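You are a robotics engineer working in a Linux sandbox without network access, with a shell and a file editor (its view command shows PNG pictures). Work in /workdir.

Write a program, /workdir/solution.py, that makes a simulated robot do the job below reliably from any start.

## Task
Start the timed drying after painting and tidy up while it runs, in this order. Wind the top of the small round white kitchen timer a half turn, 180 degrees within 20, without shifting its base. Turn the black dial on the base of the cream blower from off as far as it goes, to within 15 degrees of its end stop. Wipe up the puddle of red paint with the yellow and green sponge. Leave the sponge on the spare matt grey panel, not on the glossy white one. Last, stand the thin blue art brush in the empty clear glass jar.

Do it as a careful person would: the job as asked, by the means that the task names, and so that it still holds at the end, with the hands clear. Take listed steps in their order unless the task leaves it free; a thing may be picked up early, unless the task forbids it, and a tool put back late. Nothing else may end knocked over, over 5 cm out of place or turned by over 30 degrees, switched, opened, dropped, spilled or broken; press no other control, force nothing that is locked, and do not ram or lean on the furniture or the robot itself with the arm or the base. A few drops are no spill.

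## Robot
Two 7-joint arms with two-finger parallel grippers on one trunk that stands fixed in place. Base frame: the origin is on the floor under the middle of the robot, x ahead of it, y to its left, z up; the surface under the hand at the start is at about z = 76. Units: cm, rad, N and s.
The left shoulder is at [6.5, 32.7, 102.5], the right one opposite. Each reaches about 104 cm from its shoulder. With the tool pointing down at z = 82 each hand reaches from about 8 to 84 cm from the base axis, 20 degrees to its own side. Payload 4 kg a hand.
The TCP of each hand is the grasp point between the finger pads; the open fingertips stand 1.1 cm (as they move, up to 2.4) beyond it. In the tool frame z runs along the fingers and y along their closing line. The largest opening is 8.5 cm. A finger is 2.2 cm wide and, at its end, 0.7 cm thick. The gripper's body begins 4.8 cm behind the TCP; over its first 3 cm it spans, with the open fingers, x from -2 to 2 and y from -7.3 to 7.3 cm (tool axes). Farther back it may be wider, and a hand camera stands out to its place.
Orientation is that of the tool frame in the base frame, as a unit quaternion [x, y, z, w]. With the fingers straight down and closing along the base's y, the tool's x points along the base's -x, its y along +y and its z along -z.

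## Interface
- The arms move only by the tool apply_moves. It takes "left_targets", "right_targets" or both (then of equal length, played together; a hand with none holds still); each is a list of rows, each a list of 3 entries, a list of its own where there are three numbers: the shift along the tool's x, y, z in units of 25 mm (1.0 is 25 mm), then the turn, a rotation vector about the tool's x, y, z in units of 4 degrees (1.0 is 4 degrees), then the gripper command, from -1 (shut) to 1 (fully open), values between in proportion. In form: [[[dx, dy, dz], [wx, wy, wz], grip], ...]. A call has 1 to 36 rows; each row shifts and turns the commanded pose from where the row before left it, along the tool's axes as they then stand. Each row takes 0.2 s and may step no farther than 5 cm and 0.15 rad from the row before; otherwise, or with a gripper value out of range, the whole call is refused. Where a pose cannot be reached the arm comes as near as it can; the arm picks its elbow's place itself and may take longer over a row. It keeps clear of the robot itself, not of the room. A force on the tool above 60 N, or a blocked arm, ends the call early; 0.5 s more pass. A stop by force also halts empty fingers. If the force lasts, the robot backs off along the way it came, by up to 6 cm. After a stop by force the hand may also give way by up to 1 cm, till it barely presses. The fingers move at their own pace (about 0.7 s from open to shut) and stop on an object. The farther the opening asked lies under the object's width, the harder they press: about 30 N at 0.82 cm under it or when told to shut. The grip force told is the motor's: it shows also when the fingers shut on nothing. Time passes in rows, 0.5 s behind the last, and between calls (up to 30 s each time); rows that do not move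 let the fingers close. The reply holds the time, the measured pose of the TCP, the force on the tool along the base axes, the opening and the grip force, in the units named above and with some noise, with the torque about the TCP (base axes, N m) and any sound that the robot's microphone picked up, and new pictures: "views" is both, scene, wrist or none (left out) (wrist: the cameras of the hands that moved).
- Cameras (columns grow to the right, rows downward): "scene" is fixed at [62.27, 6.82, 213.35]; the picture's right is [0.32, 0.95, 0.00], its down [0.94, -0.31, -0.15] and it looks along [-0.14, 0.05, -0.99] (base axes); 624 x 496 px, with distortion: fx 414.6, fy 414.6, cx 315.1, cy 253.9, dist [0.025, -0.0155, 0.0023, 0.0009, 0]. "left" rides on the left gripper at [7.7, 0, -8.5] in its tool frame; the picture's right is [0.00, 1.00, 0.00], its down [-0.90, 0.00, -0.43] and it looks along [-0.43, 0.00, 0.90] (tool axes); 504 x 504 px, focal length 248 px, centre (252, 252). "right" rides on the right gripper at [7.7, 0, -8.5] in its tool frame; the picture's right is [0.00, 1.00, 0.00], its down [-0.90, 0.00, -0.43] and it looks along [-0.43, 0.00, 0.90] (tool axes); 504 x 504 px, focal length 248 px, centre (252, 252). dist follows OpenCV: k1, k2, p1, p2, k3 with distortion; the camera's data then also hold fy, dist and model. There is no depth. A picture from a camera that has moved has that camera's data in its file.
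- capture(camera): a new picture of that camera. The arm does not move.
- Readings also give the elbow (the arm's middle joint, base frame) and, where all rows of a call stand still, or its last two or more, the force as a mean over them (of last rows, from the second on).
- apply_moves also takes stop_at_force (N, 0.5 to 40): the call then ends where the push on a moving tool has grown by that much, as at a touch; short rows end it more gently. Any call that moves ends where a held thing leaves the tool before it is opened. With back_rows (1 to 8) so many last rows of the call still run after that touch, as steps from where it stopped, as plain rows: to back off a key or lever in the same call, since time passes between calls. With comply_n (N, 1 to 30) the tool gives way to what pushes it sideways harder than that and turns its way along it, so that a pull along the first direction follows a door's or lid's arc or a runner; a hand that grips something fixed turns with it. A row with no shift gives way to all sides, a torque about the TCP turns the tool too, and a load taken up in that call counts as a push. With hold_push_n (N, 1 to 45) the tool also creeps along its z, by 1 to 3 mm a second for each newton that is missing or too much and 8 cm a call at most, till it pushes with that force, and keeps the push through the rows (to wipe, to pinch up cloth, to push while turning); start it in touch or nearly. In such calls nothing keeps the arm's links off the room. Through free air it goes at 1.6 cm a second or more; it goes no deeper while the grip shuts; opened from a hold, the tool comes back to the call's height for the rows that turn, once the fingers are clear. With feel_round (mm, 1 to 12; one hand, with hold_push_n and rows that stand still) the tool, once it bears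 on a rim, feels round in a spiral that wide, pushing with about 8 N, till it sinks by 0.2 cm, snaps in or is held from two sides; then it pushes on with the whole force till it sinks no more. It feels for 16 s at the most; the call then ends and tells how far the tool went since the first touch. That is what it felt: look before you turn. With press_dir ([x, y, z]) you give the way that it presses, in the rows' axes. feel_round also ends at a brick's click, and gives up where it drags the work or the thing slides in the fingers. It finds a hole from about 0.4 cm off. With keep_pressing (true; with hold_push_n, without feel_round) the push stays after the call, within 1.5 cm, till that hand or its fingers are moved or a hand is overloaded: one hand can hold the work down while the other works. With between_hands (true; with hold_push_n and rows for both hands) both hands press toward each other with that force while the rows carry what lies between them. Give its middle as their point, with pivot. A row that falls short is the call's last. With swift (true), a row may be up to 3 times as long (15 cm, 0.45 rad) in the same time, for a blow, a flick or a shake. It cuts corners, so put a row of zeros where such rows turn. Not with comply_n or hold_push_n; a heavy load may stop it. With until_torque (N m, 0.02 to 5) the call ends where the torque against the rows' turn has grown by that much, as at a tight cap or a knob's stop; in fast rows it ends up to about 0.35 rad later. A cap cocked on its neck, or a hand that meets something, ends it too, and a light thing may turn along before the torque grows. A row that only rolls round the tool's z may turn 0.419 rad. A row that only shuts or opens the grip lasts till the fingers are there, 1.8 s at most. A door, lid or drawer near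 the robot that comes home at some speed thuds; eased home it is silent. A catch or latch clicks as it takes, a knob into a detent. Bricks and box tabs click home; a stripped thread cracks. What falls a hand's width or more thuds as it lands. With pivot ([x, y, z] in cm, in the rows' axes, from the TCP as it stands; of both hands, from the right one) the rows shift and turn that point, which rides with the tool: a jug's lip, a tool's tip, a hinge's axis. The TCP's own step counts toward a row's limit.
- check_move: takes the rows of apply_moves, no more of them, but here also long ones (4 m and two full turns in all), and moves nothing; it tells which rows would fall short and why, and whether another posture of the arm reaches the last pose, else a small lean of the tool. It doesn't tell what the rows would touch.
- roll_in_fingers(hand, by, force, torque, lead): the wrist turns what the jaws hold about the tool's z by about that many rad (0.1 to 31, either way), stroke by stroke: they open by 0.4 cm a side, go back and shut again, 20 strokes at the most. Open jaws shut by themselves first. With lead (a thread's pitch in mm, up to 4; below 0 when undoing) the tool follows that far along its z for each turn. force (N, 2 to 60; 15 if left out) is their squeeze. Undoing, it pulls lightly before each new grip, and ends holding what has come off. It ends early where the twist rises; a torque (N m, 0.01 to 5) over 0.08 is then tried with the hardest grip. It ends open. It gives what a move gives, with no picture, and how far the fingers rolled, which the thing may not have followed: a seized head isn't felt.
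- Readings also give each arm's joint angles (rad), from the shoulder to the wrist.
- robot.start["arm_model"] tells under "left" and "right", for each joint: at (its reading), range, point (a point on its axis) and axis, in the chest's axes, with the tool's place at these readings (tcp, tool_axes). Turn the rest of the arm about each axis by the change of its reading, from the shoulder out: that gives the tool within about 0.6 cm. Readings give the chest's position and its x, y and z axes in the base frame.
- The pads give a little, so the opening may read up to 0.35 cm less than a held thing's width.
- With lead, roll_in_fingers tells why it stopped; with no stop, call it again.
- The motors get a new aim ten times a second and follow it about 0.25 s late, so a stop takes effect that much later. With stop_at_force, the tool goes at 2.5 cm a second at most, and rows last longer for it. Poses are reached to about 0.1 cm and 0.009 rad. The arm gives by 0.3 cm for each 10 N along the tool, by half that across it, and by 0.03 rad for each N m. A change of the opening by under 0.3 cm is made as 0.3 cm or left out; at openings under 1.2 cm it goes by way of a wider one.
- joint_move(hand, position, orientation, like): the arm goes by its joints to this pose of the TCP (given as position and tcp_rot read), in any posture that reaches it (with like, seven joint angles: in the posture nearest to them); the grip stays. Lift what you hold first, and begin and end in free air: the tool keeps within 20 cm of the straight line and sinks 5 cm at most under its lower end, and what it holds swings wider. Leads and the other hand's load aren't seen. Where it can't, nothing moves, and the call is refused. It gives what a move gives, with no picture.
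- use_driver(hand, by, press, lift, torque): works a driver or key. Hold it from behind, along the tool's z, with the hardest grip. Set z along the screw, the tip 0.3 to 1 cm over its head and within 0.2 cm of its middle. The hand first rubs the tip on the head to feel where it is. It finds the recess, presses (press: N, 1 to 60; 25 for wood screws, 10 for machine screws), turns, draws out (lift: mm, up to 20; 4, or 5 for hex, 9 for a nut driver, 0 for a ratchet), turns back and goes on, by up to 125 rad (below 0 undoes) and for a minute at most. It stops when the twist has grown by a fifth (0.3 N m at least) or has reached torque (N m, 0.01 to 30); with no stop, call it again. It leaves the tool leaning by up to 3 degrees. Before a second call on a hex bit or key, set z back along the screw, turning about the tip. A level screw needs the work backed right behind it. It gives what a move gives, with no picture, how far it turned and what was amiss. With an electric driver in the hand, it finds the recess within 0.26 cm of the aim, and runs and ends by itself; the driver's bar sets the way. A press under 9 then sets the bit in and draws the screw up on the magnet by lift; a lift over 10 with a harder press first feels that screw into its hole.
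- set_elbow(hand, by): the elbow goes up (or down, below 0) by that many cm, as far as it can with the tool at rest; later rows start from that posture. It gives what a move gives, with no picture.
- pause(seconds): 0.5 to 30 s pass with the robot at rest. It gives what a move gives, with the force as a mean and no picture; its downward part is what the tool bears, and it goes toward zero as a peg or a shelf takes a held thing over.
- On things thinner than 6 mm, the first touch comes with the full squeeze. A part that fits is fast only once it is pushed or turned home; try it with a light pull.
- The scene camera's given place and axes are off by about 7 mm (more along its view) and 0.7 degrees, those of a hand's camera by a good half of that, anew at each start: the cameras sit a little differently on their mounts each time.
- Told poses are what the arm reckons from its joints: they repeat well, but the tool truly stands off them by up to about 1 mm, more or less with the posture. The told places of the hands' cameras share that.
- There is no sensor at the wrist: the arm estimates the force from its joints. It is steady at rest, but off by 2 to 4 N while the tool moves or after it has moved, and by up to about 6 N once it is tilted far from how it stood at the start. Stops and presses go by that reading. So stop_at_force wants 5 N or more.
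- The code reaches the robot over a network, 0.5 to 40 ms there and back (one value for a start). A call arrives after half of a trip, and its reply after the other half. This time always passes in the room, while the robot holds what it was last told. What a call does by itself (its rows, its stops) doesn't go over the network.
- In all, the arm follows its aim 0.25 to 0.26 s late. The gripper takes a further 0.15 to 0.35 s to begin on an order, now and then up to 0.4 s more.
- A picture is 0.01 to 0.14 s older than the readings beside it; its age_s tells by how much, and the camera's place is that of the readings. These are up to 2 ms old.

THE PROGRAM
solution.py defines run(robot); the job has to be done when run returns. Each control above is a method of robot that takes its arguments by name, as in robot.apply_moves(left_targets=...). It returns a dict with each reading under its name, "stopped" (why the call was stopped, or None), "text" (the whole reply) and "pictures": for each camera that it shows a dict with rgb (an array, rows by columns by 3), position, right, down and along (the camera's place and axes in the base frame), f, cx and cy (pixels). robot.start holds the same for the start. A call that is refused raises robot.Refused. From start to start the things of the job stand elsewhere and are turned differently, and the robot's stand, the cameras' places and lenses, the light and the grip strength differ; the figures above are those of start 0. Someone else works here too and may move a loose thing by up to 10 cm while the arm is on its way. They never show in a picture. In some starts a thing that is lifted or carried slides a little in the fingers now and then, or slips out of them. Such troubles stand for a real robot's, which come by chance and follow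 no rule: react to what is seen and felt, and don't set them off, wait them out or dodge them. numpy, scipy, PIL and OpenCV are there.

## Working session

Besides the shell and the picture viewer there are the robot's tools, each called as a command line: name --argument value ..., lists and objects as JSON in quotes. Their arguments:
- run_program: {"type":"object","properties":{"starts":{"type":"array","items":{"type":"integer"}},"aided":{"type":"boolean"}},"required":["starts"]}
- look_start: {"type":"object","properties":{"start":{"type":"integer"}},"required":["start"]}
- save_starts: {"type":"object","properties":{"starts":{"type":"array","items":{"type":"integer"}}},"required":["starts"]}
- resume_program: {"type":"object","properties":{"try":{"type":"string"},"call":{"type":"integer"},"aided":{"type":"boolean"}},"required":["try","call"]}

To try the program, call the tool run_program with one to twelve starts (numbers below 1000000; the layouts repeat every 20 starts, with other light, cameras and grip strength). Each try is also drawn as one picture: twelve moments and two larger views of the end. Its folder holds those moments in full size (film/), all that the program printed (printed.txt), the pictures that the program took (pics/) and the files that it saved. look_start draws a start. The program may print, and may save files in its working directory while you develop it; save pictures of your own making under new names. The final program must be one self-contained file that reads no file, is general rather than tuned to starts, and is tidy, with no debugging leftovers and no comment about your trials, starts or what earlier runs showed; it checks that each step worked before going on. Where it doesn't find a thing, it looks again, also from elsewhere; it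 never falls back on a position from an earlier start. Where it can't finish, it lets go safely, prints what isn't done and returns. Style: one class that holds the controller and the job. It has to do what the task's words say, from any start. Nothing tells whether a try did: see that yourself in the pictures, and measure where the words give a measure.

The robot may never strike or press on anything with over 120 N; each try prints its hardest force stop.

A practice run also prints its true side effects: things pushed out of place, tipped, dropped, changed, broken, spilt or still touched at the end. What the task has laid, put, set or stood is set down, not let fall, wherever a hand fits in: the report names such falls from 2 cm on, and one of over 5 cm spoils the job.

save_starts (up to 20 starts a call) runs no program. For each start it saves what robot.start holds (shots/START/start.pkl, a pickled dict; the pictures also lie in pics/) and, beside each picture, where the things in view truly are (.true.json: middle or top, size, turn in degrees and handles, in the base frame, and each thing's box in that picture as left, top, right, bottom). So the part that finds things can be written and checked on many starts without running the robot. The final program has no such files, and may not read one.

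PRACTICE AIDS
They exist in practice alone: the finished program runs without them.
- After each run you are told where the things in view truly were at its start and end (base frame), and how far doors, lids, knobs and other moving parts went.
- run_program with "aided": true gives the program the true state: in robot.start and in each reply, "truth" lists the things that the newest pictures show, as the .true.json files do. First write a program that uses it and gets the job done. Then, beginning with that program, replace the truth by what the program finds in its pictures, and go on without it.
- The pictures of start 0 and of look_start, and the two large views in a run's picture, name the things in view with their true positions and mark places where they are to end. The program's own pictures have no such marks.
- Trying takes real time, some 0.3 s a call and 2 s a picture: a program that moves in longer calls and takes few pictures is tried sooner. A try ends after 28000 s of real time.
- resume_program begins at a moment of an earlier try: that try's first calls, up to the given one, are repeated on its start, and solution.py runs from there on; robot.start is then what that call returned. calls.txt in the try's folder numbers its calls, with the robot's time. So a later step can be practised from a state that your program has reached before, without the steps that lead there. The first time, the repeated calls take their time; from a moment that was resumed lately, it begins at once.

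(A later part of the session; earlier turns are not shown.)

View /workdir/tmp/m0.png

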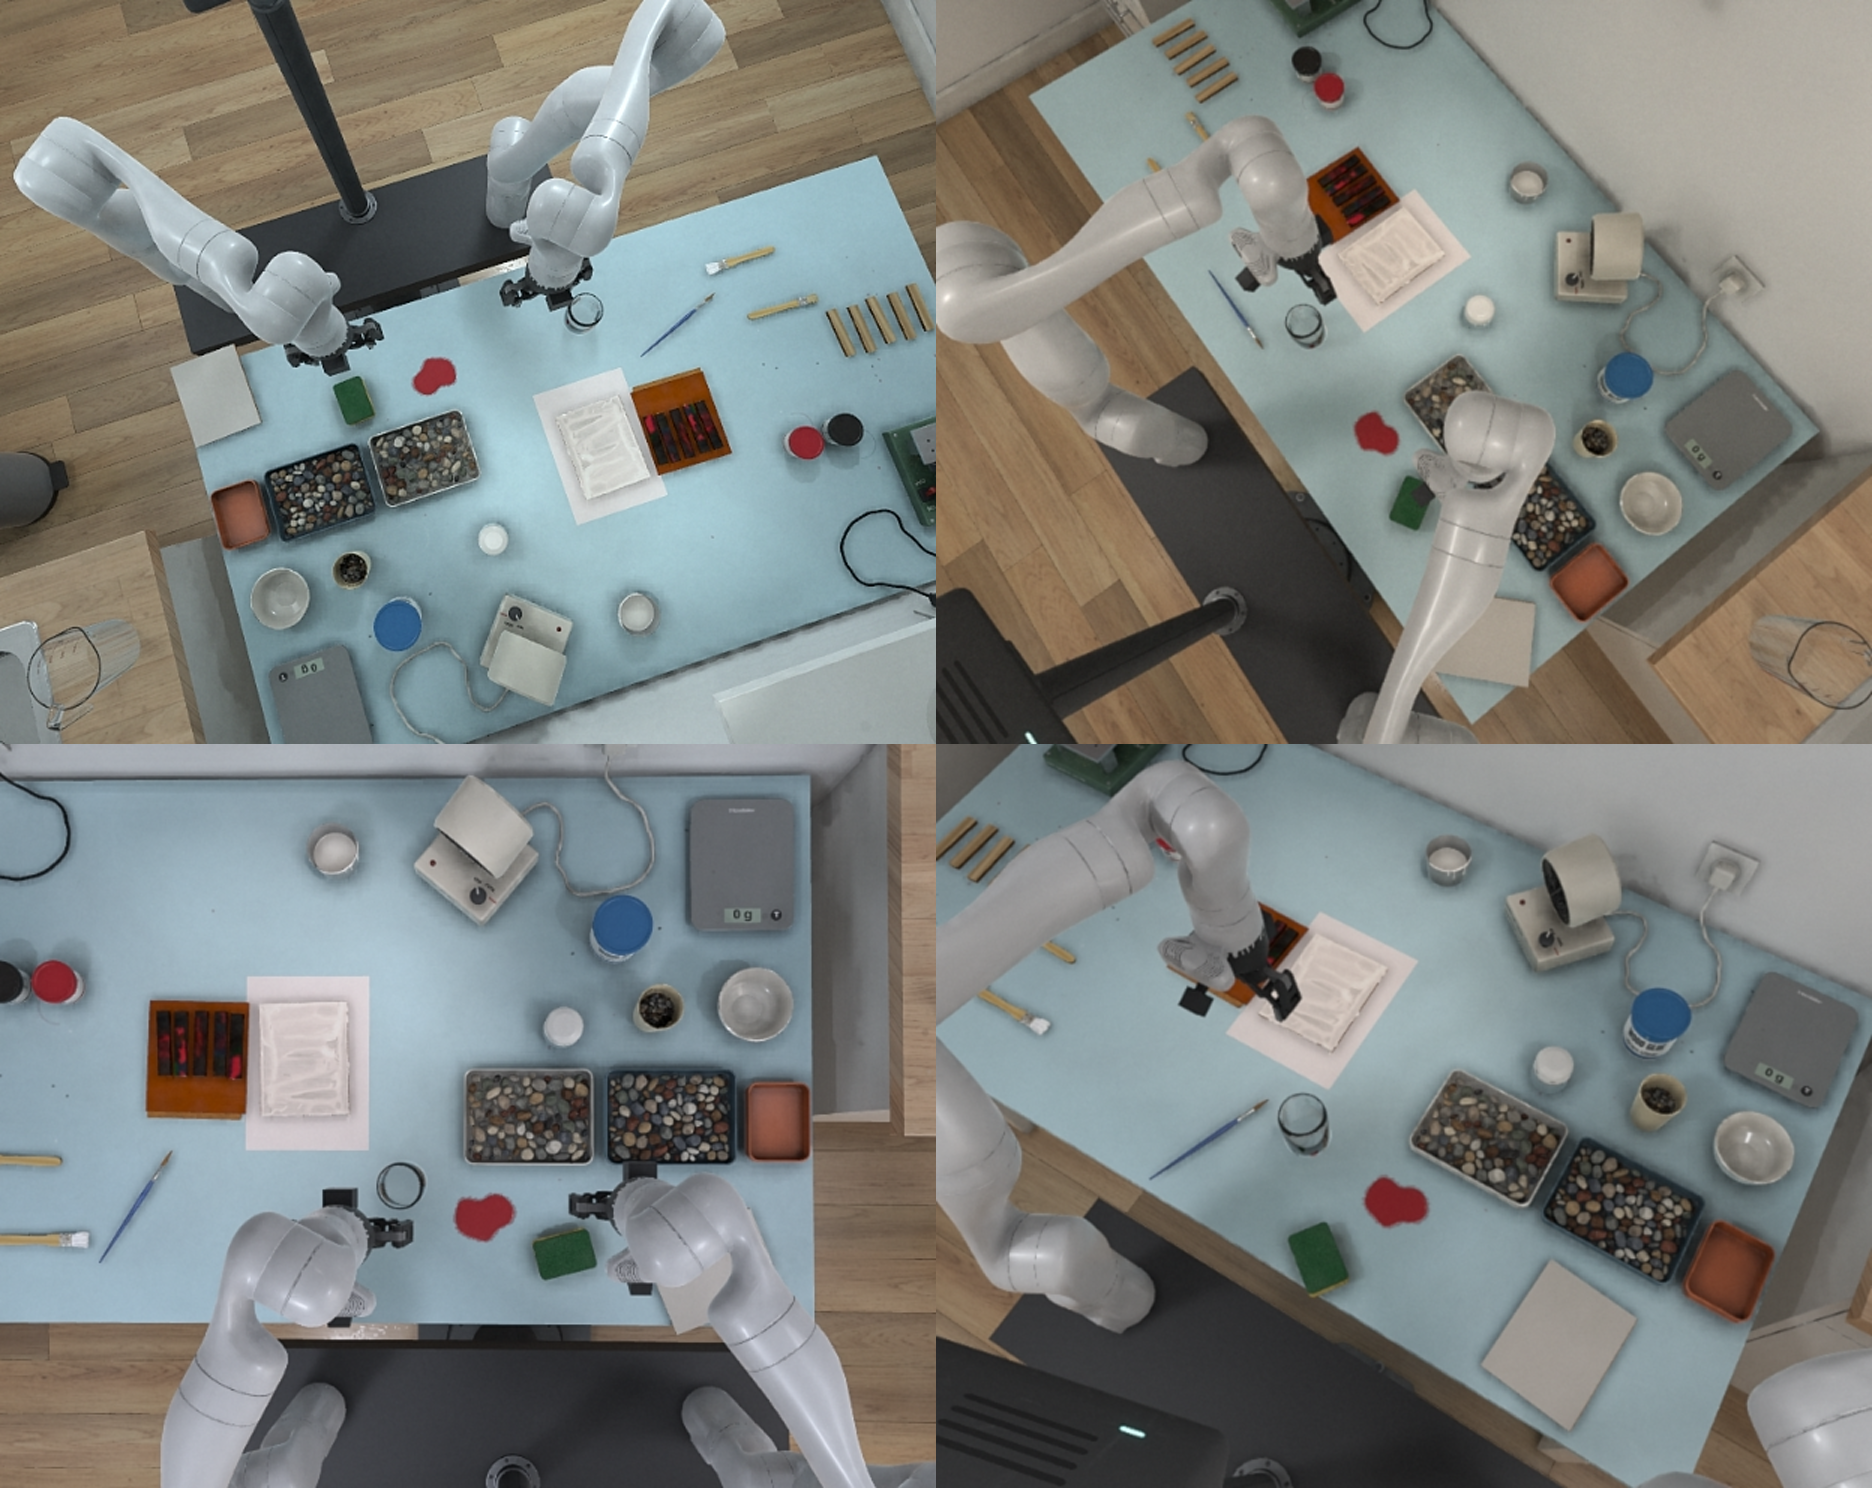

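View /workdir/tmp/m1.png

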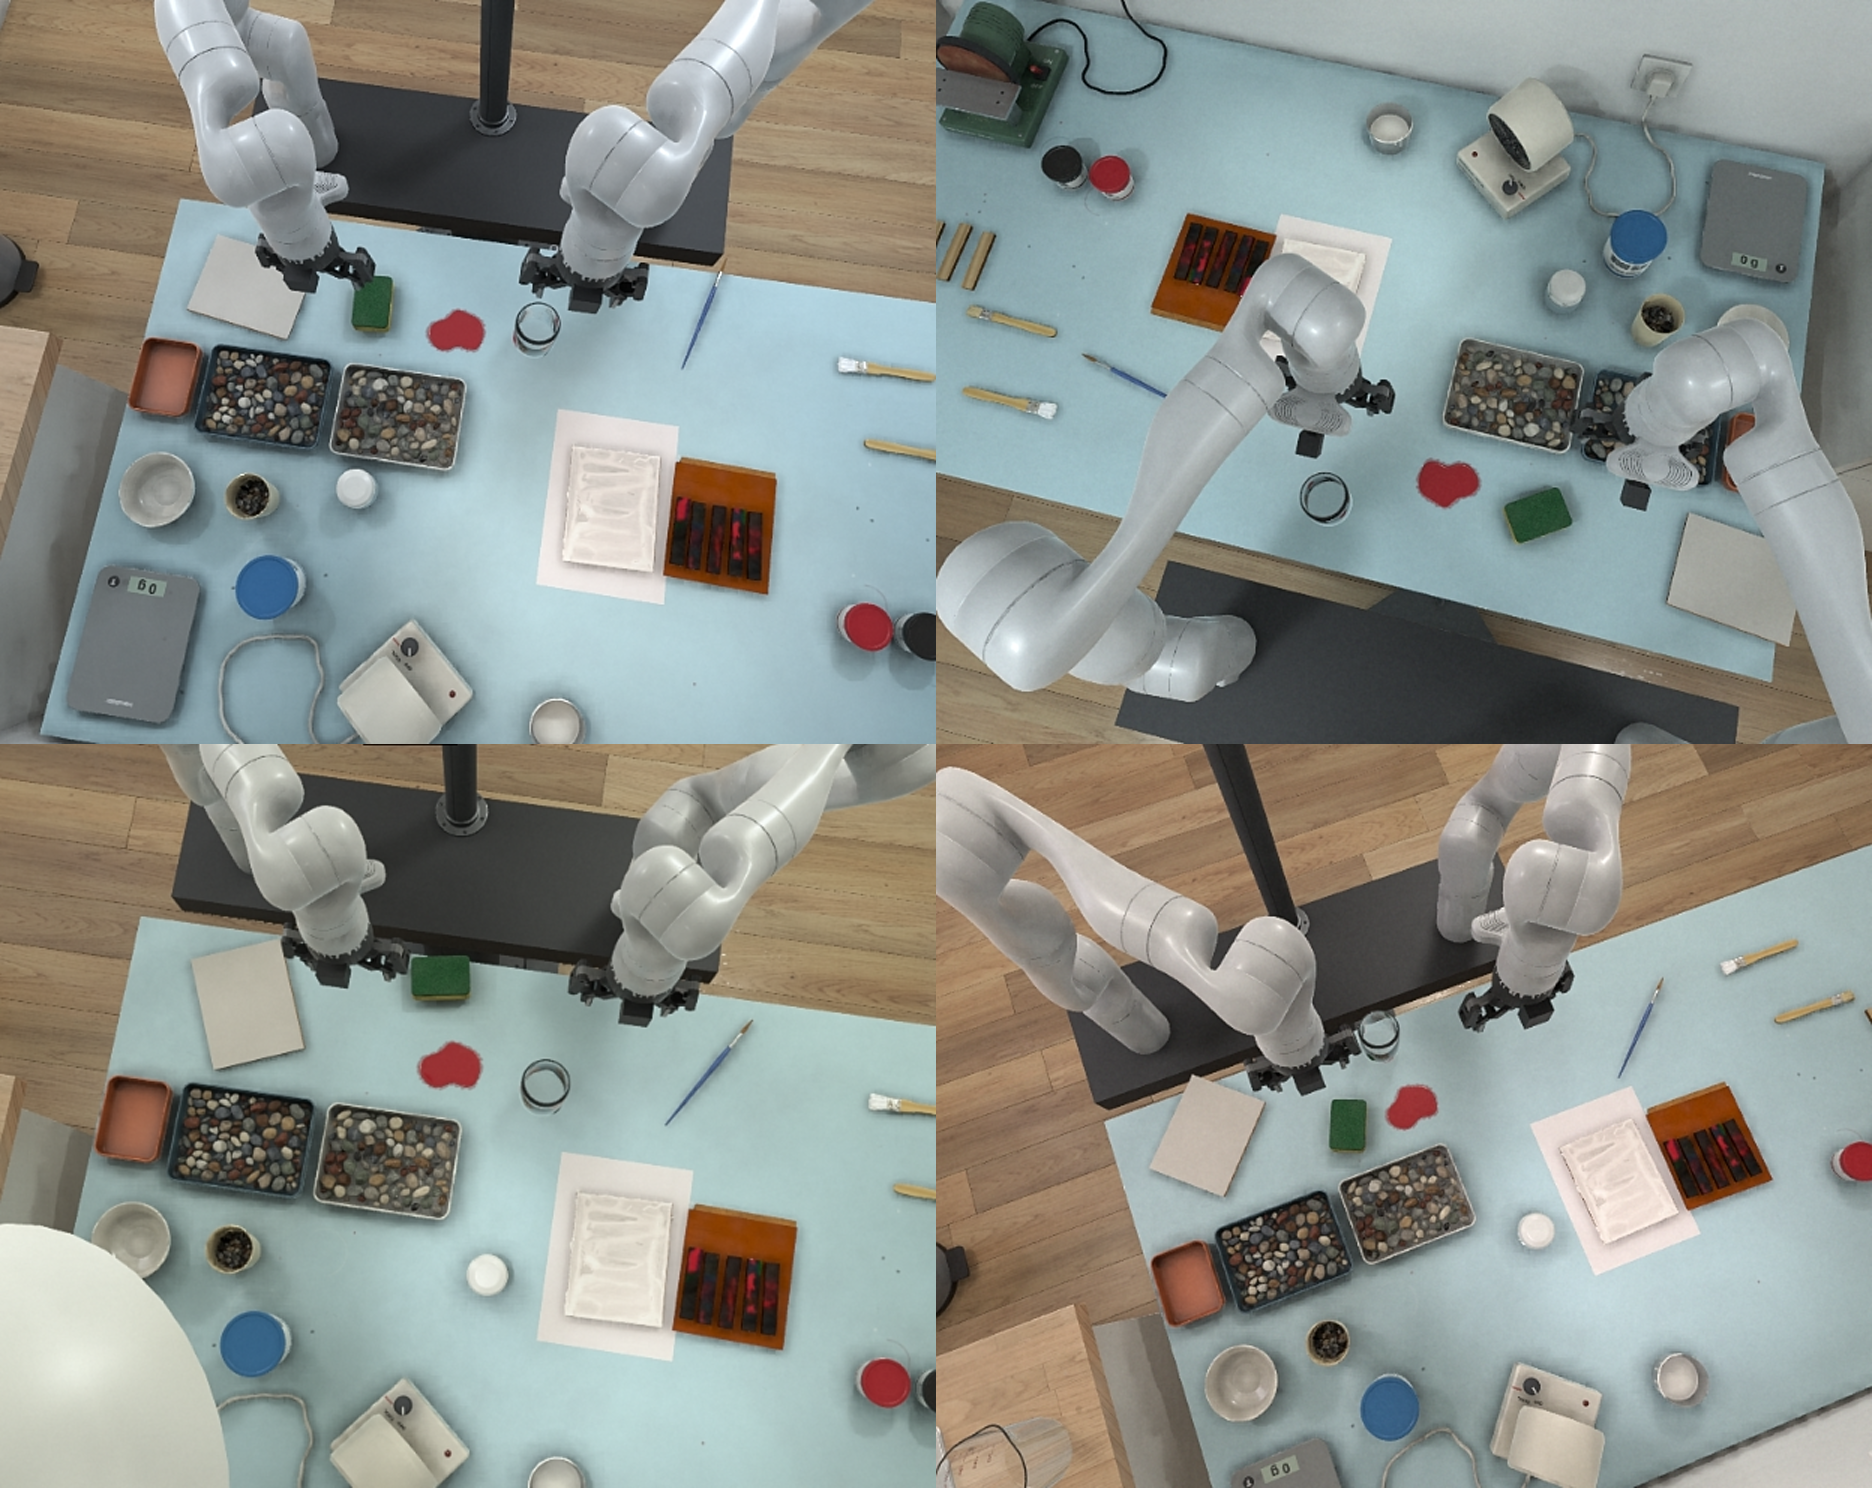

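View /workdir/tmp/m2.png

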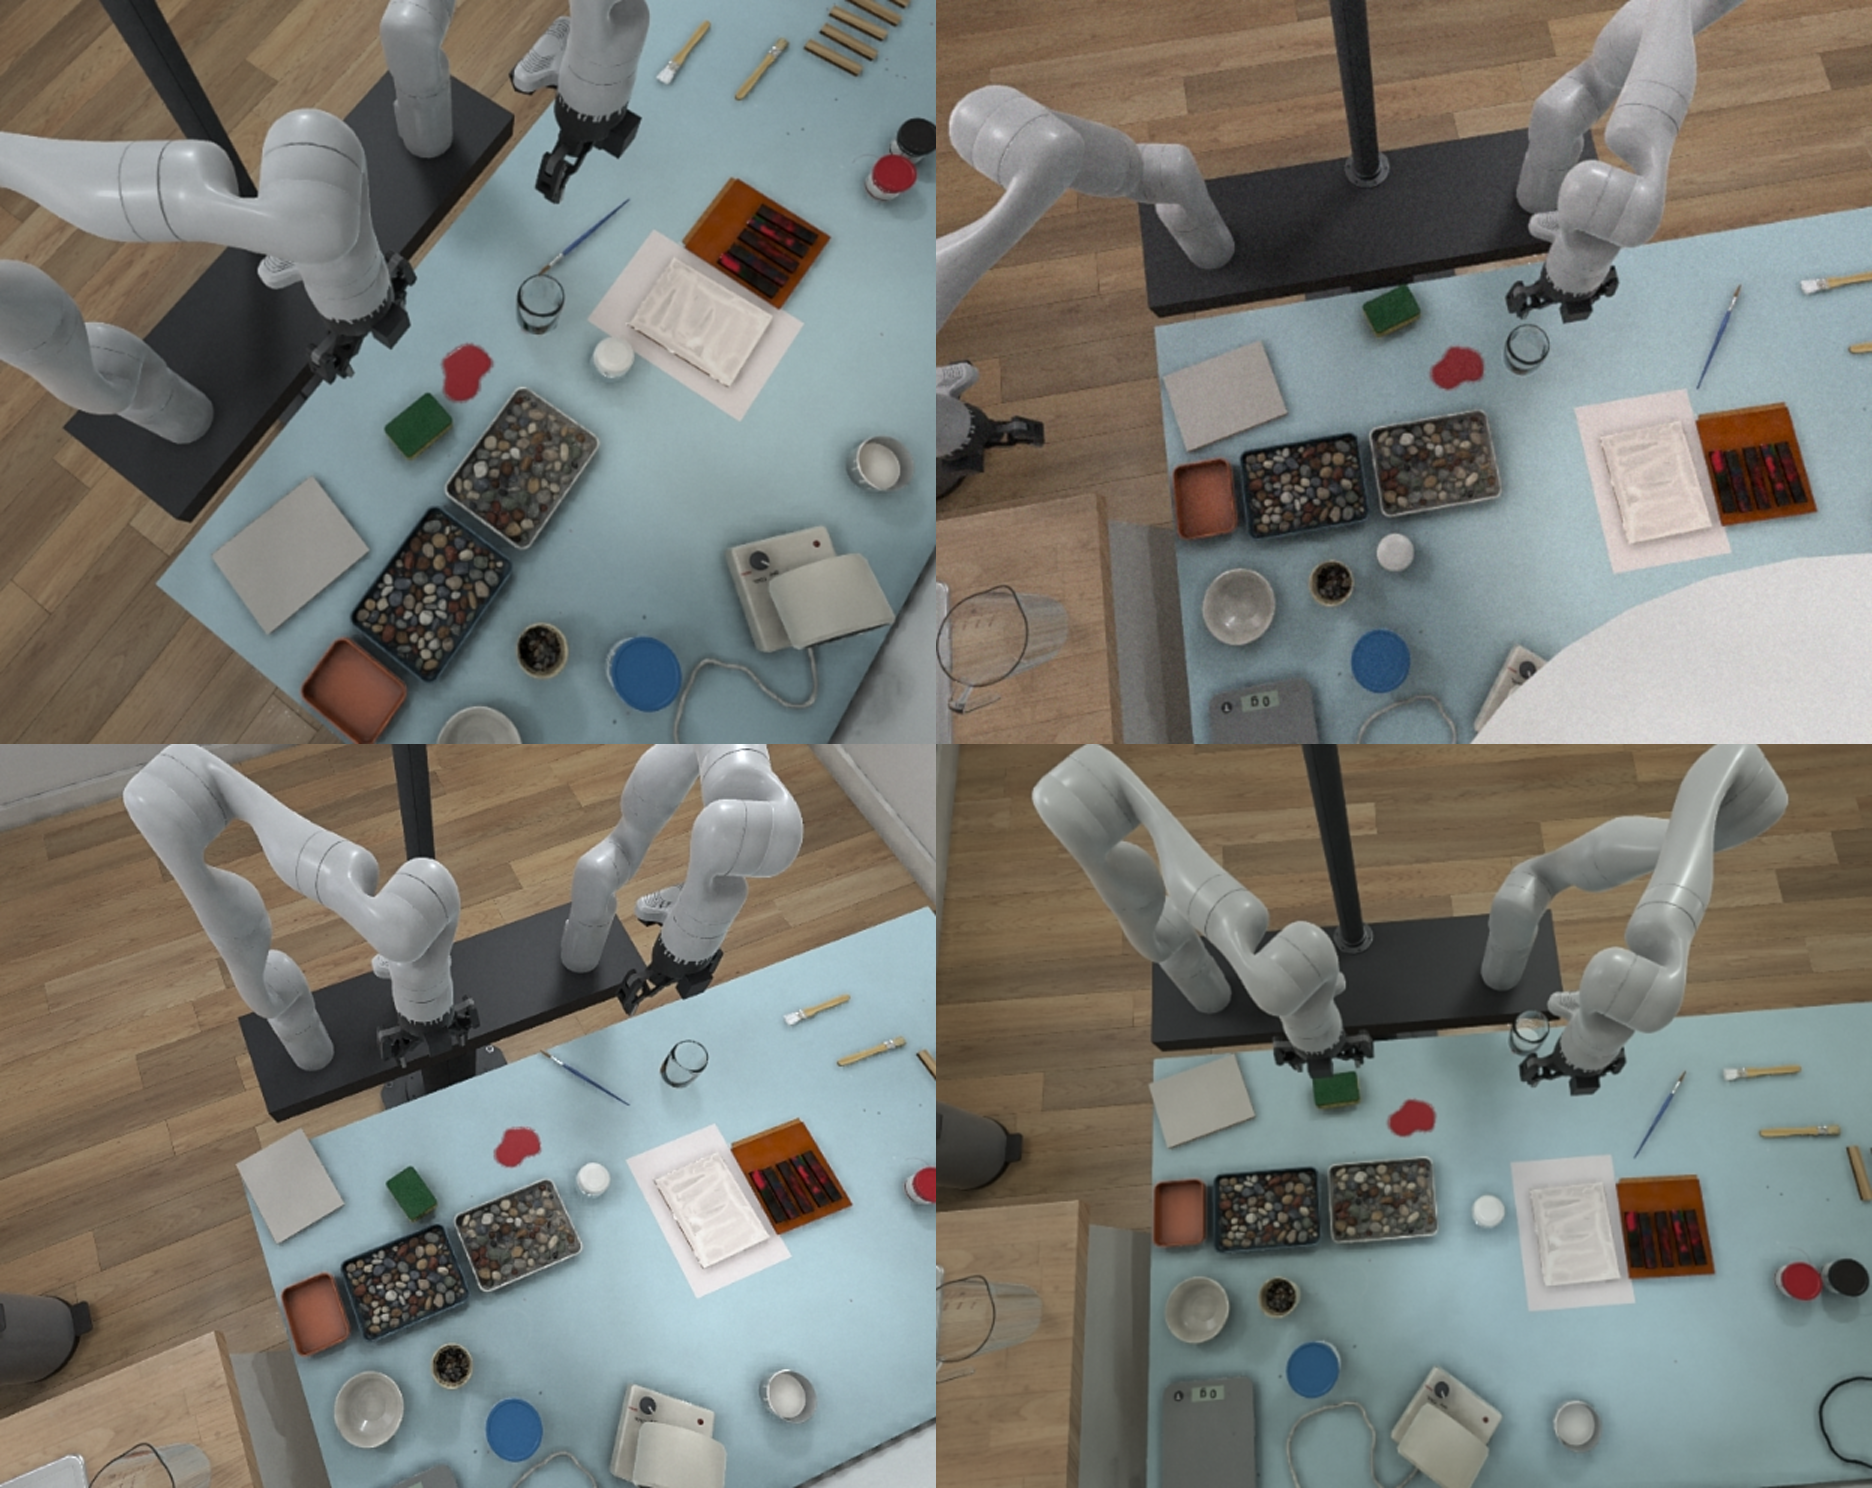

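View /workdir/tmp/m3.png

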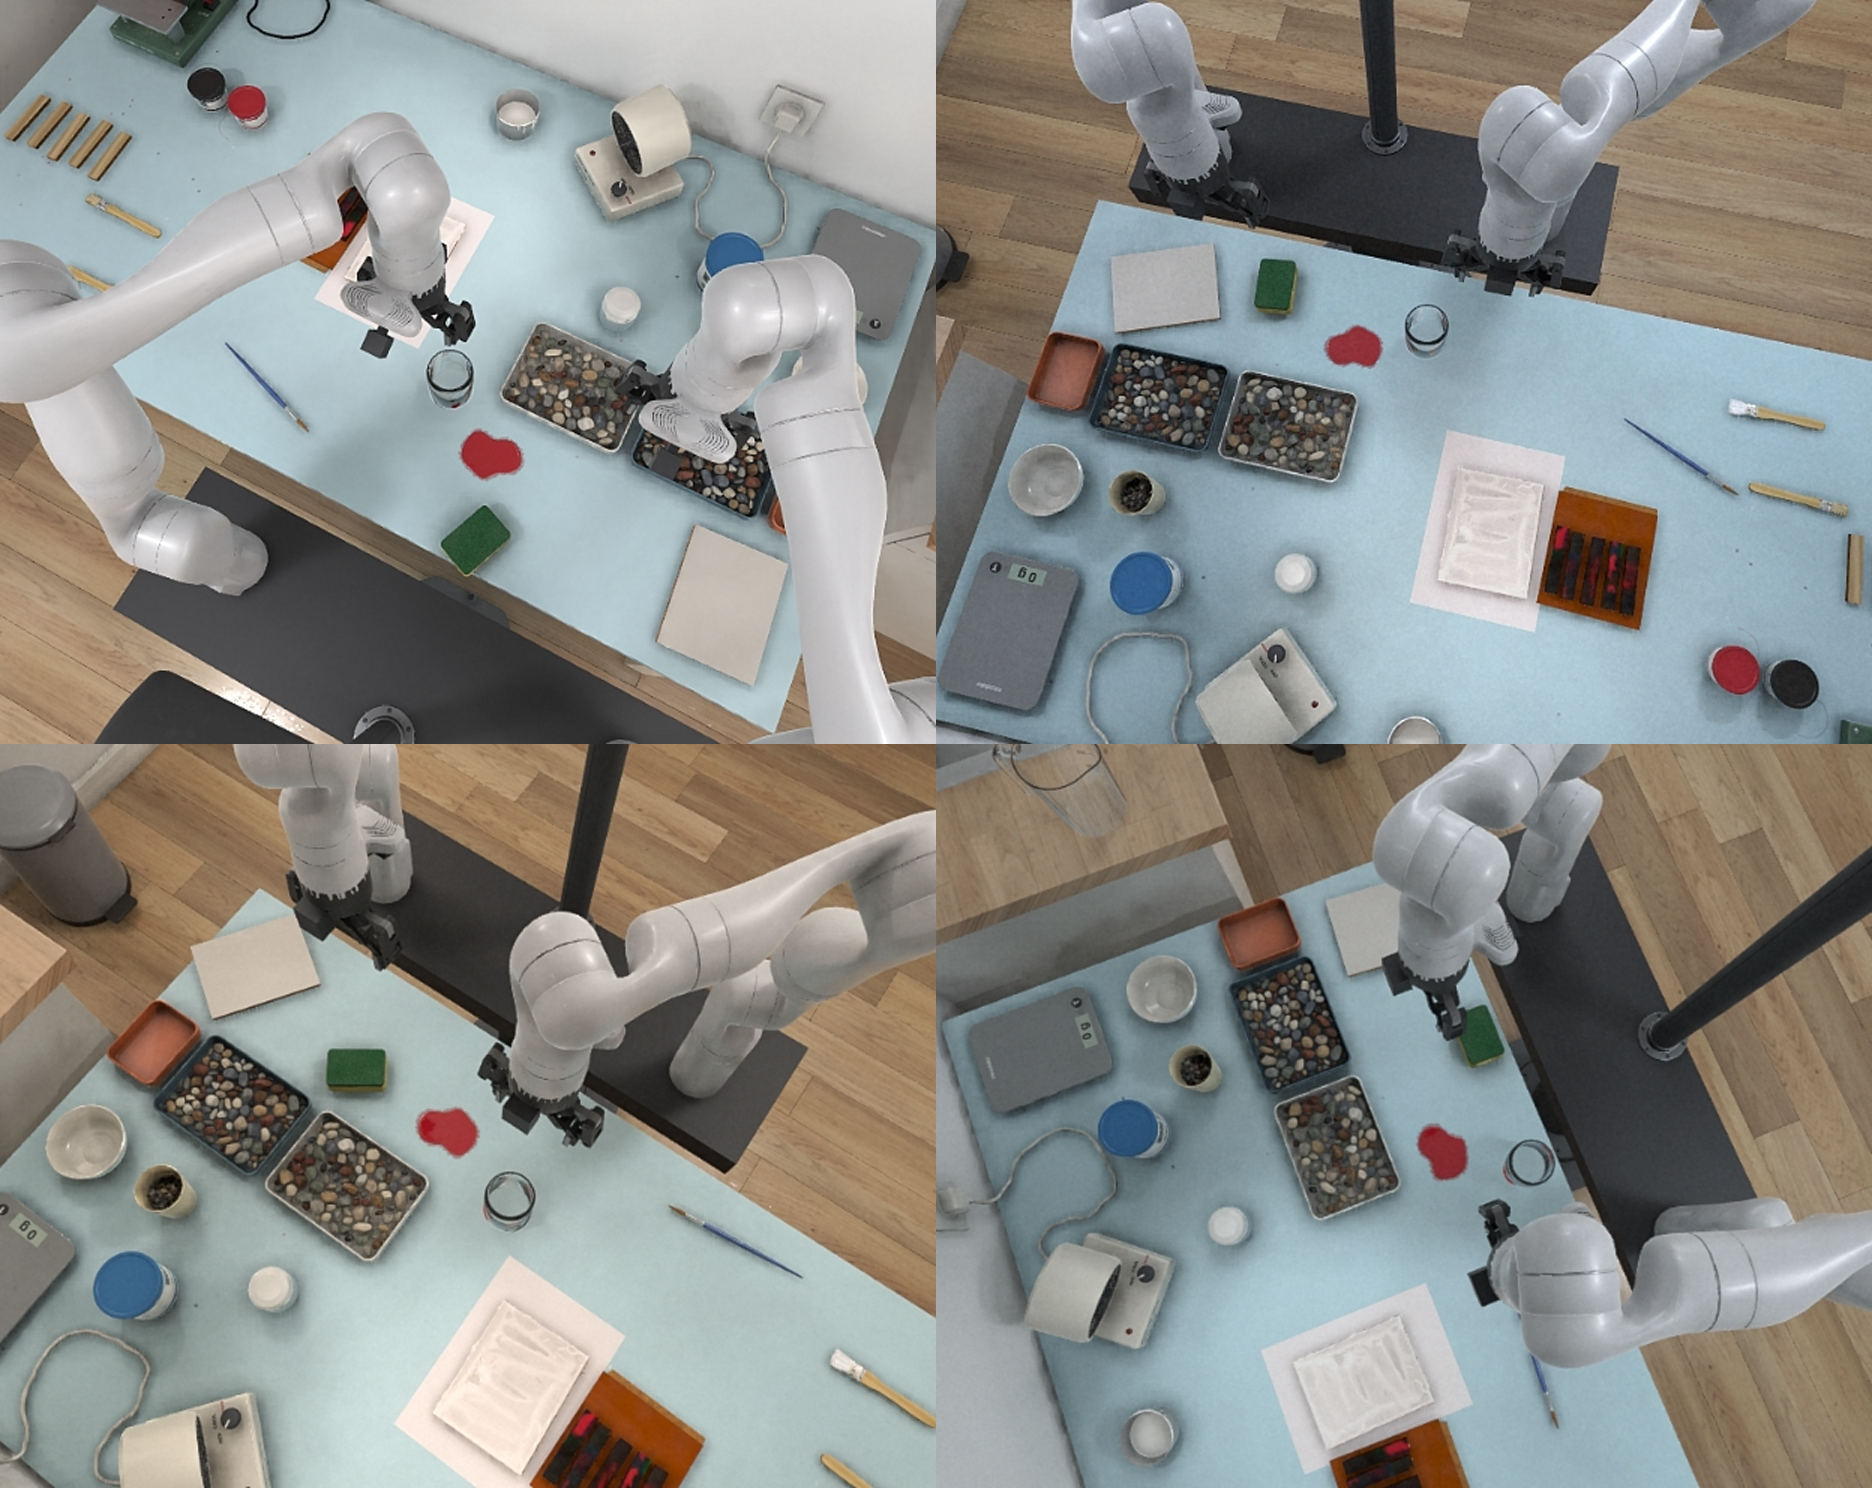

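View /workdir/tmp/m4.png

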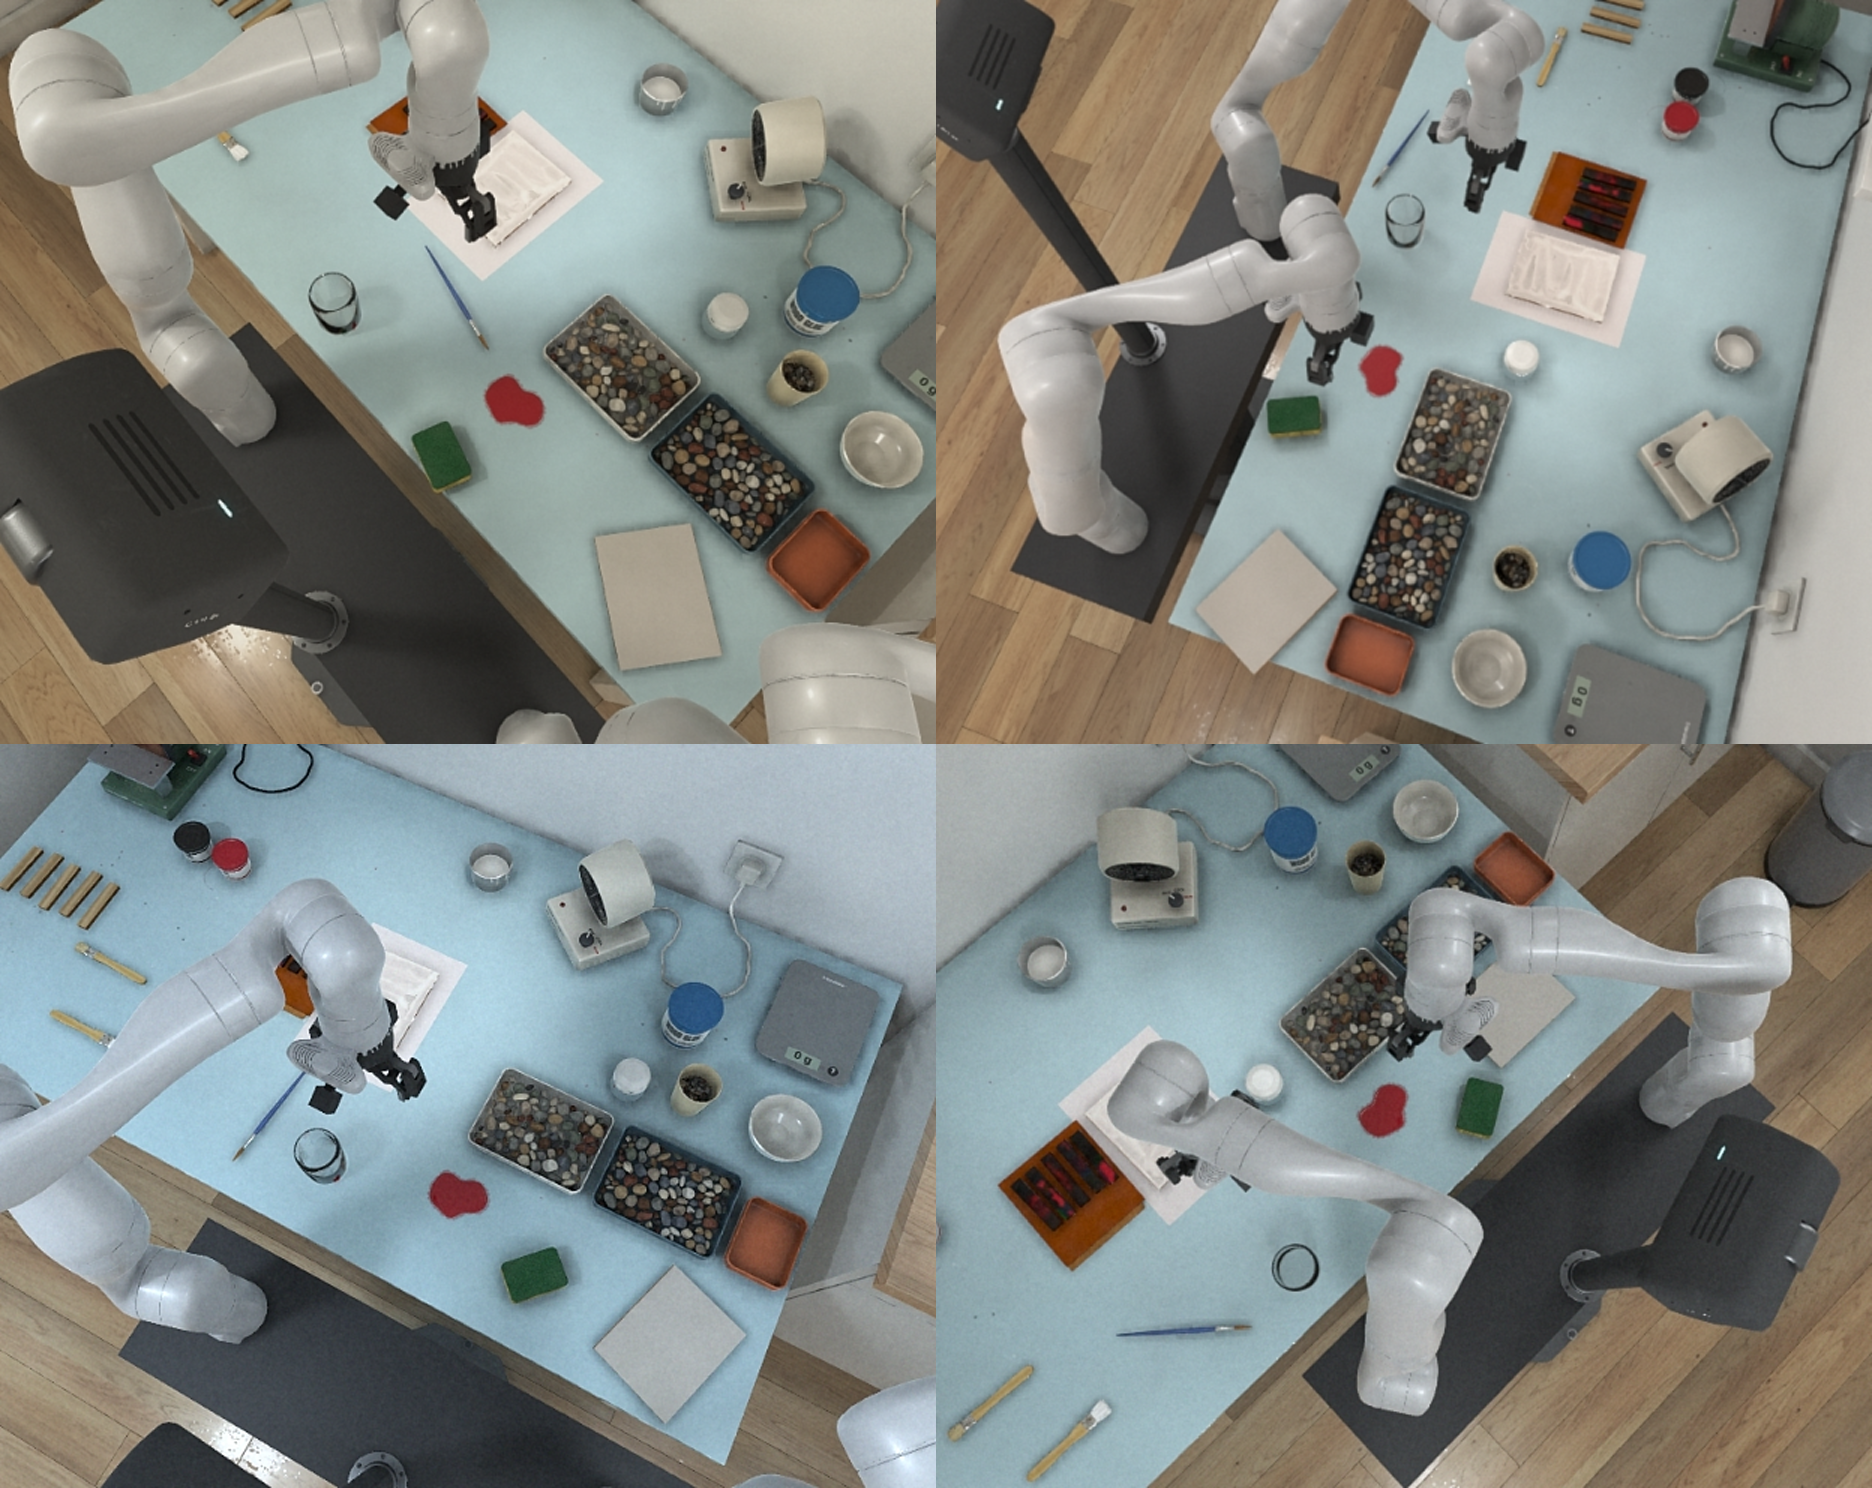

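```bash
cd /workdir && mkdir -p dev && cat > dev/lib0.py <<'E'
import numpy as np, cv2, pickle, time, os
from scipy.spatial.transform import Rotation as Rot
np.set_printoptions(precision=2, suppress=True, linewidth=160)
def rz(a): return Rot.from_rotvec([0,0,a]).as_matrix()
def tool(az, tilt, flip=False):
    """fingers lean by tilt toward azimuth az; closing line level"""
    R = rz(az) @ Rot.from_rotvec([0,-tilt,0]).as_matrix() @ np.diag([-1.,1,-1])
    return R @ rz(np.pi) if flip else R
D=np.radians
class B:
    def __init__(s, robot):
        s.r=robot; s.st=dict(robot.start); s.grip={'left':1.,'right':1.}; s.n=0
        for h in s.grip:
            s.grip[h]=float(np.clip(s.st[h+'_gripper_width']/4.25-1,-1,1))
    def upd(s,rep,tag=''):
        s.st.update(rep); s.last=rep
        return rep
    def pose(s,h): return np.array(s.st[h+'_position'],float), Rot.from_quat(s.st[h+'_tcp_rot']).as_matrix()
    def rows(s,h,poses,grip=None,step=4.0,turn=0.13,start=None):
        p,R=start or s.pose(h); out=[]
        g=s.grip[h] if grip is None else grip
        for q,Q in poses:
            q=np.array(q,float); Q=R if Q is None else Q
            w=Rot.from_matrix(R.T@Q).as_rotvec()
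            n=max(1,int(np.ceil(max(np.linalg.norm(q-p)/step,np.linalg.norm(w)/turn))))
            d=(q-p)/n
            for i in range(n):
                out.append([list(map(float,R.T@d/2.5)),list(map(float,w/n/D(4))),float(g)])
                R=R@Rot.from_rotvec(w/n).as_matrix()
            p=q
        return out
    def go(s,h,poses,grip=None,step=4.0,turn=0.13,views=None,**kw):
        rows=s.rows(h,poses,grip,step,turn)
        if grip is not None: s.grip[h]=grip
        for i in range(0,len(rows),36):
            a={h+'_targets':rows[i:i+36]}
            if views and i+36>=len(rows): a['views']=views
            rep=s.upd(s.r.apply_moves(**a,**kw))
            if rep['stopped']: print('STOP',rep['stopped']); break
        s.show(h,poses[-1])
        return rep
    def show(s,h,t=None):
        p,R=s.pose(h)
        e='' if t is None else f"err {np.array(t[0])-p} {0 if t[1] is None else np.degrees(Rot.from_matrix(R.T@t[1]).magnitude()):.1f}"
        print(f"t={s.st['clock']} {h} p={p} z={R[:,2]} {e} F={s.st[h+'_ft_force']} T={s.st[h+'_ft_torque']} w={s.st[h+'_gripper_width']} gf={s.st[h+'_grasp_force']} q={s.st[h+'_joint angles']} el={s.st[h+'_elbow']}")
    def setgrip(s,h,w,n=1,views=None):
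        g=float(np.clip(w/4.25-1,-1,1)); s.grip[h]=g
        a={h+'_targets':[[[0,0,0],[0,0,0],g]]*n}
        if views:a['views']=views
        rep=s.upd(s.r.apply_moves(**a)); s.show(h); return rep
    def cap(s,c,name=None):
        rep=s.r.capture(camera=c); s.upd(rep); pic=rep['pictures'][c]
        if name: pickle.dump(pic,open(name+'.pkl','wb'))
        return pic
    def truth(s,name):
        for t in s.st.get('truth',[]):
            if t['name']==name: return t
E
cat > dev/e1.py <<'E'
def run(robot):
    print(os.getcwd(), os.listdir('.'), os.path.exists('/workdir/dev'))
    b=B(robot)
    print(type(robot.start['truth']), [m for m in dir(robot) if not m.startswith('_')])
    T=np.array(b.truth('dial')['centre']); K=np.array(b.truth('blower dial')['centre'])
    rep=b.go('left',[((T[0]-8,T[1]+3,98),tool(D(-15),D(10)))],views='wrist')
    print(rep['text']); print(rep.keys())
    b.go('left',[(T+(-2,0,8),tool(D(-15),D(20)))],views='wrist')
    b.go('left',[(T+(-3,0,12),tool(D(-15),D(20))),(K+(-10,3,12),tool(D(-15),D(30)))],views='both')
    b.go('left',[(K+(-10,3,16),tool(D(-15),D(40))@rz(D(90))),(K+(-10,3,16),tool(D(-15),D(45),True))],views='both')
    b.go('left',[(K+(-7,2,8),tool(D(-15),D(55),True))],views='both')
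    b.go('right',[((55,-20,100),tool(D(40),D(60)))],views='both')
    b.go('right',[((68,-18,98),tool(D(50),D(60)))],views='both')
E
cat dev/lib0.py dev/e1.py > solution.py
```

```text
(no output)
```

run_program --starts '[0]' --aided true

```text
start 0: the program ran to its end; ended at 17 s after 7 calls; force stops 0; side effects: sponge was laid on the spill, not wiped over it; picture: runs/002_start0/film.png
truly, at the start (base frame, cm): dial middle [76.6, 6.3, 80.8], turned to 0.0 degrees (shut 0.0, open 355.0); blower dial middle [91.8, 5.9, 81.3], turned to -0.0 degrees (shut 0.0, open 100.0); sponge middle [39.1, -13.5, 77.6]; bare panel top [28.1, -42.6, 76.8], turned -88.0 degrees; art brush middle [45.0, 61.0, 76.5], turned 112.0 degrees; rinsing jar middle [36.9, 40.2, 80.7], turned -108.0 degrees; large long pebble middle [49.2, -8.1, 76.8], turned 97.0 degrees; large long pebble middle [49.5, -10.8, 76.8], turned -49.0 degrees; speckled round pebble middle [49.7, -4.6, 76.8], turned -159.0 degrees; round pebble middle [49.5, -2.4, 77.0], turned 125.0 degrees; large angular pebble middle [50.8, -6.7, 77.0], turned 99.0 degrees; round pebble middle [50.6, -9.9, 76.7], turned -37.0 degrees; speckled round pebble middle [50.0, -0.5, 76.7], turned 147.0 degrees; round pebble middle [51.8, -4.7, 76.8], turned -108.0 degrees; large veined round pebble middle [52.3, -8.6, 76.9], turned 54.0 degrees; long pebble middle [51.3, -3.3, 76.7], turned -131.0 degrees
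truly, at the end (base frame, cm): dial middle [76.6, 6.3, 80.8], turned to 0.0 degrees (shut 0.0, open 355.0); blower dial middle [91.8, 5.9, 81.3], turned to -0.0 degrees (shut 0.0, open 100.0); sponge middle [39.1, -13.5, 77.6]; bare panel top [28.1, -42.6, 76.8], turned -88.0 degrees; art brush middle [45.0, 61.0, 76.5], turned 112.0 degrees; rinsing jar middle [36.9, 40.2, 80.7], turned -108.0 degrees; gravel cup middle [73.0, -23.0, 80.3], turned -90.0 degrees; kitchen timer middle [76.6, 6.3, 77.7], turned -2.0 degrees; speckled round pebble middle [62.3, 6.2, 76.8], turned 62.0 degrees; speckled round pebble middle [61.9, -19.1, 76.9], turned 159.0 degrees; speckled angular pebble middle [60.6, 6.8, 76.8], turned -110.0 degrees; veined chipped pebble middle [61.3, 4.4, 76.8], turned -166.0 degrees; veined angular pebble middle [62.3, 2.8, 76.8], turned -55.0 degrees; small angular pebble middle [62.1, -17.5, 76.7], turned -178.0 degrees; lid middle [86.0, -17.0, 84.6], turned -90.0 degrees; veined angular pebble middle [59.5, 5.6, 76.8], turned 143.0 degrees
truly, parts that move: dial turns from 0 (shut) to 355 (open) degrees: 0 at the start, 0 to 0 on the way, 0 at the end; blower dial turns from 0 (shut) to 100 (open) degrees: -0 at the start, -0 to -0 on the way, -0 at the end
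9.28, 97.92]
left_tcp_rot: [0.129, 0.988, -0.014, 0.087]
left_ft_force: [0.9, 0.8, -2.0]
left_ft_torque: [-0.12, 0.07, 0.09]
left_gripper_width: 8.52
left_grasp_force: 0.0
left_joint angles: [3.081, -1.07, 1.791, 0.906, 1.134, 1.566, 2.581]
left_elbow: [42.59, 33.89, 123.3]
right_position: [36.78, -7.57, 115.1]
right_tcp_rot: [0.0, 1.0, 0.0, 0.0]
right_ft_force: [1.5, 0.6, 0.0]
right_ft_torque: [-0.02, 0.06, 0.12]
right_gripper_width: 8.52
right_grasp_force: 0.1
right_joint angles: [0.672, 0.206, -0.019, 1.29, 0.003, 1.646, 2.45]
right_elbow: [12.99, -28.09, 143.7]
left joints allow a turn about the tool's z of: [0.0, 0.0]
chest position: [-0.01, -0.0, 102.49]
chest axes: [[1.0, 0.0, 0.0], [0.0, 1.0, 0.0], [0.0, 0.0, 1.0]]
dict_keys(['stopped', 'text', 'clock', 'left_position', 'left_tcp_rot', 'left_ft_force', 'left_ft_torque', 'left_gripper_width', 'left_grasp_force', 'left_joint angles', 'left_elbow', 'right_position', 'right_tcp_rot', 'right_ft_force', 'right_ft_torque', 'right_gripper_width', 'right_grasp_force', 'right_joint angles', 'right_elbow', "left joints allow a turn about the tool's z of", 'chest position', 'chest axes', 'truth', 'pictures'])
t=8.2 left p=[68.52  9.32 97.92] z=[ 0.17 -0.05 -0.98] err [ 6.08 -3.02 -9.12] 9.9 F=[-1.2, 0.9, -2.5] T=[-0.28, -0.08, -0.06] w=8.52 gf=0.0 q=[3.079, -1.068, 1.794, 0.908, 1.131, 1.564, 2.583] el=[42.62, 33.98, 123.31]
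t=9.3 left p=[69.69  8.71 96.56] z=[ 0.21 -0.07 -0.98] err [12.11  0.19 -3.26] 17.3 F=[-1.0, 1.3, -1.6] T=[-0.28, -0.04, 0.08] w=8.52 gf=0.2 q=[3.061, -1.15, 1.635, 0.951, 1.312, 1.576, 2.522] el=[44.11, 34.81, 120.2]
t=10.1 left p=[70.01  8.77 96.7 ] z=[ 0.22 -0.06 -0.97] err [11.79  0.13  0.6 ] 178.4 F=[-2.1, 3.1, -3.0] T=[-0.52, -0.34, -0.05] w=8.52 gf=0.0 q=[3.063, -1.138, 1.665, 0.951, 1.299, 1.559, 2.555] el=[43.91, 34.7, 120.71]
t=10.8 left p=[70.04  8.86 96.64] z=[ 0.22 -0.06 -0.97] err [14.76 -0.96 -7.34] 177.9 F=[-1.6, 1.4, -3.4] T=[-0.28, -0.32, -0.02] w=8.52 gf=0.0 q=[3.06, -1.157, 1.616, 0.953, 1.34, 1.581, 2.557] el=[44.3, 34.91, 119.9]
t=15.8 right p=[ 54.98 -19.91  99.94] z=[ 0.66  0.56 -0.5 ] err [ 0.02 -0.09  0.06] 0.3 F=[-2.4, 1.2, -0.9] T=[0.08, -0.2, -0.27] w=8.52 gf=0.0 q=[2.108, -0.552, 2.021, 2.328, 0.871, -0.33, 3.079] el=[18.3, -50.79, 138.6]
t=17.5 right p=[ 68.06 -18.08  98.04] z=[ 0.55  0.66 -0.5 ] err [-0.06  0.08 -0.04] 0.3 F=[-0.7, 1.6, -0.7] T=[0.03, -0.09, -0.34] w=8.52 gf=0.0 q=[2.244, -1.246, 1.604, 1.822, 1.319, 0.419, 3.075] el=[31.69, -63.29, 116.49]
```

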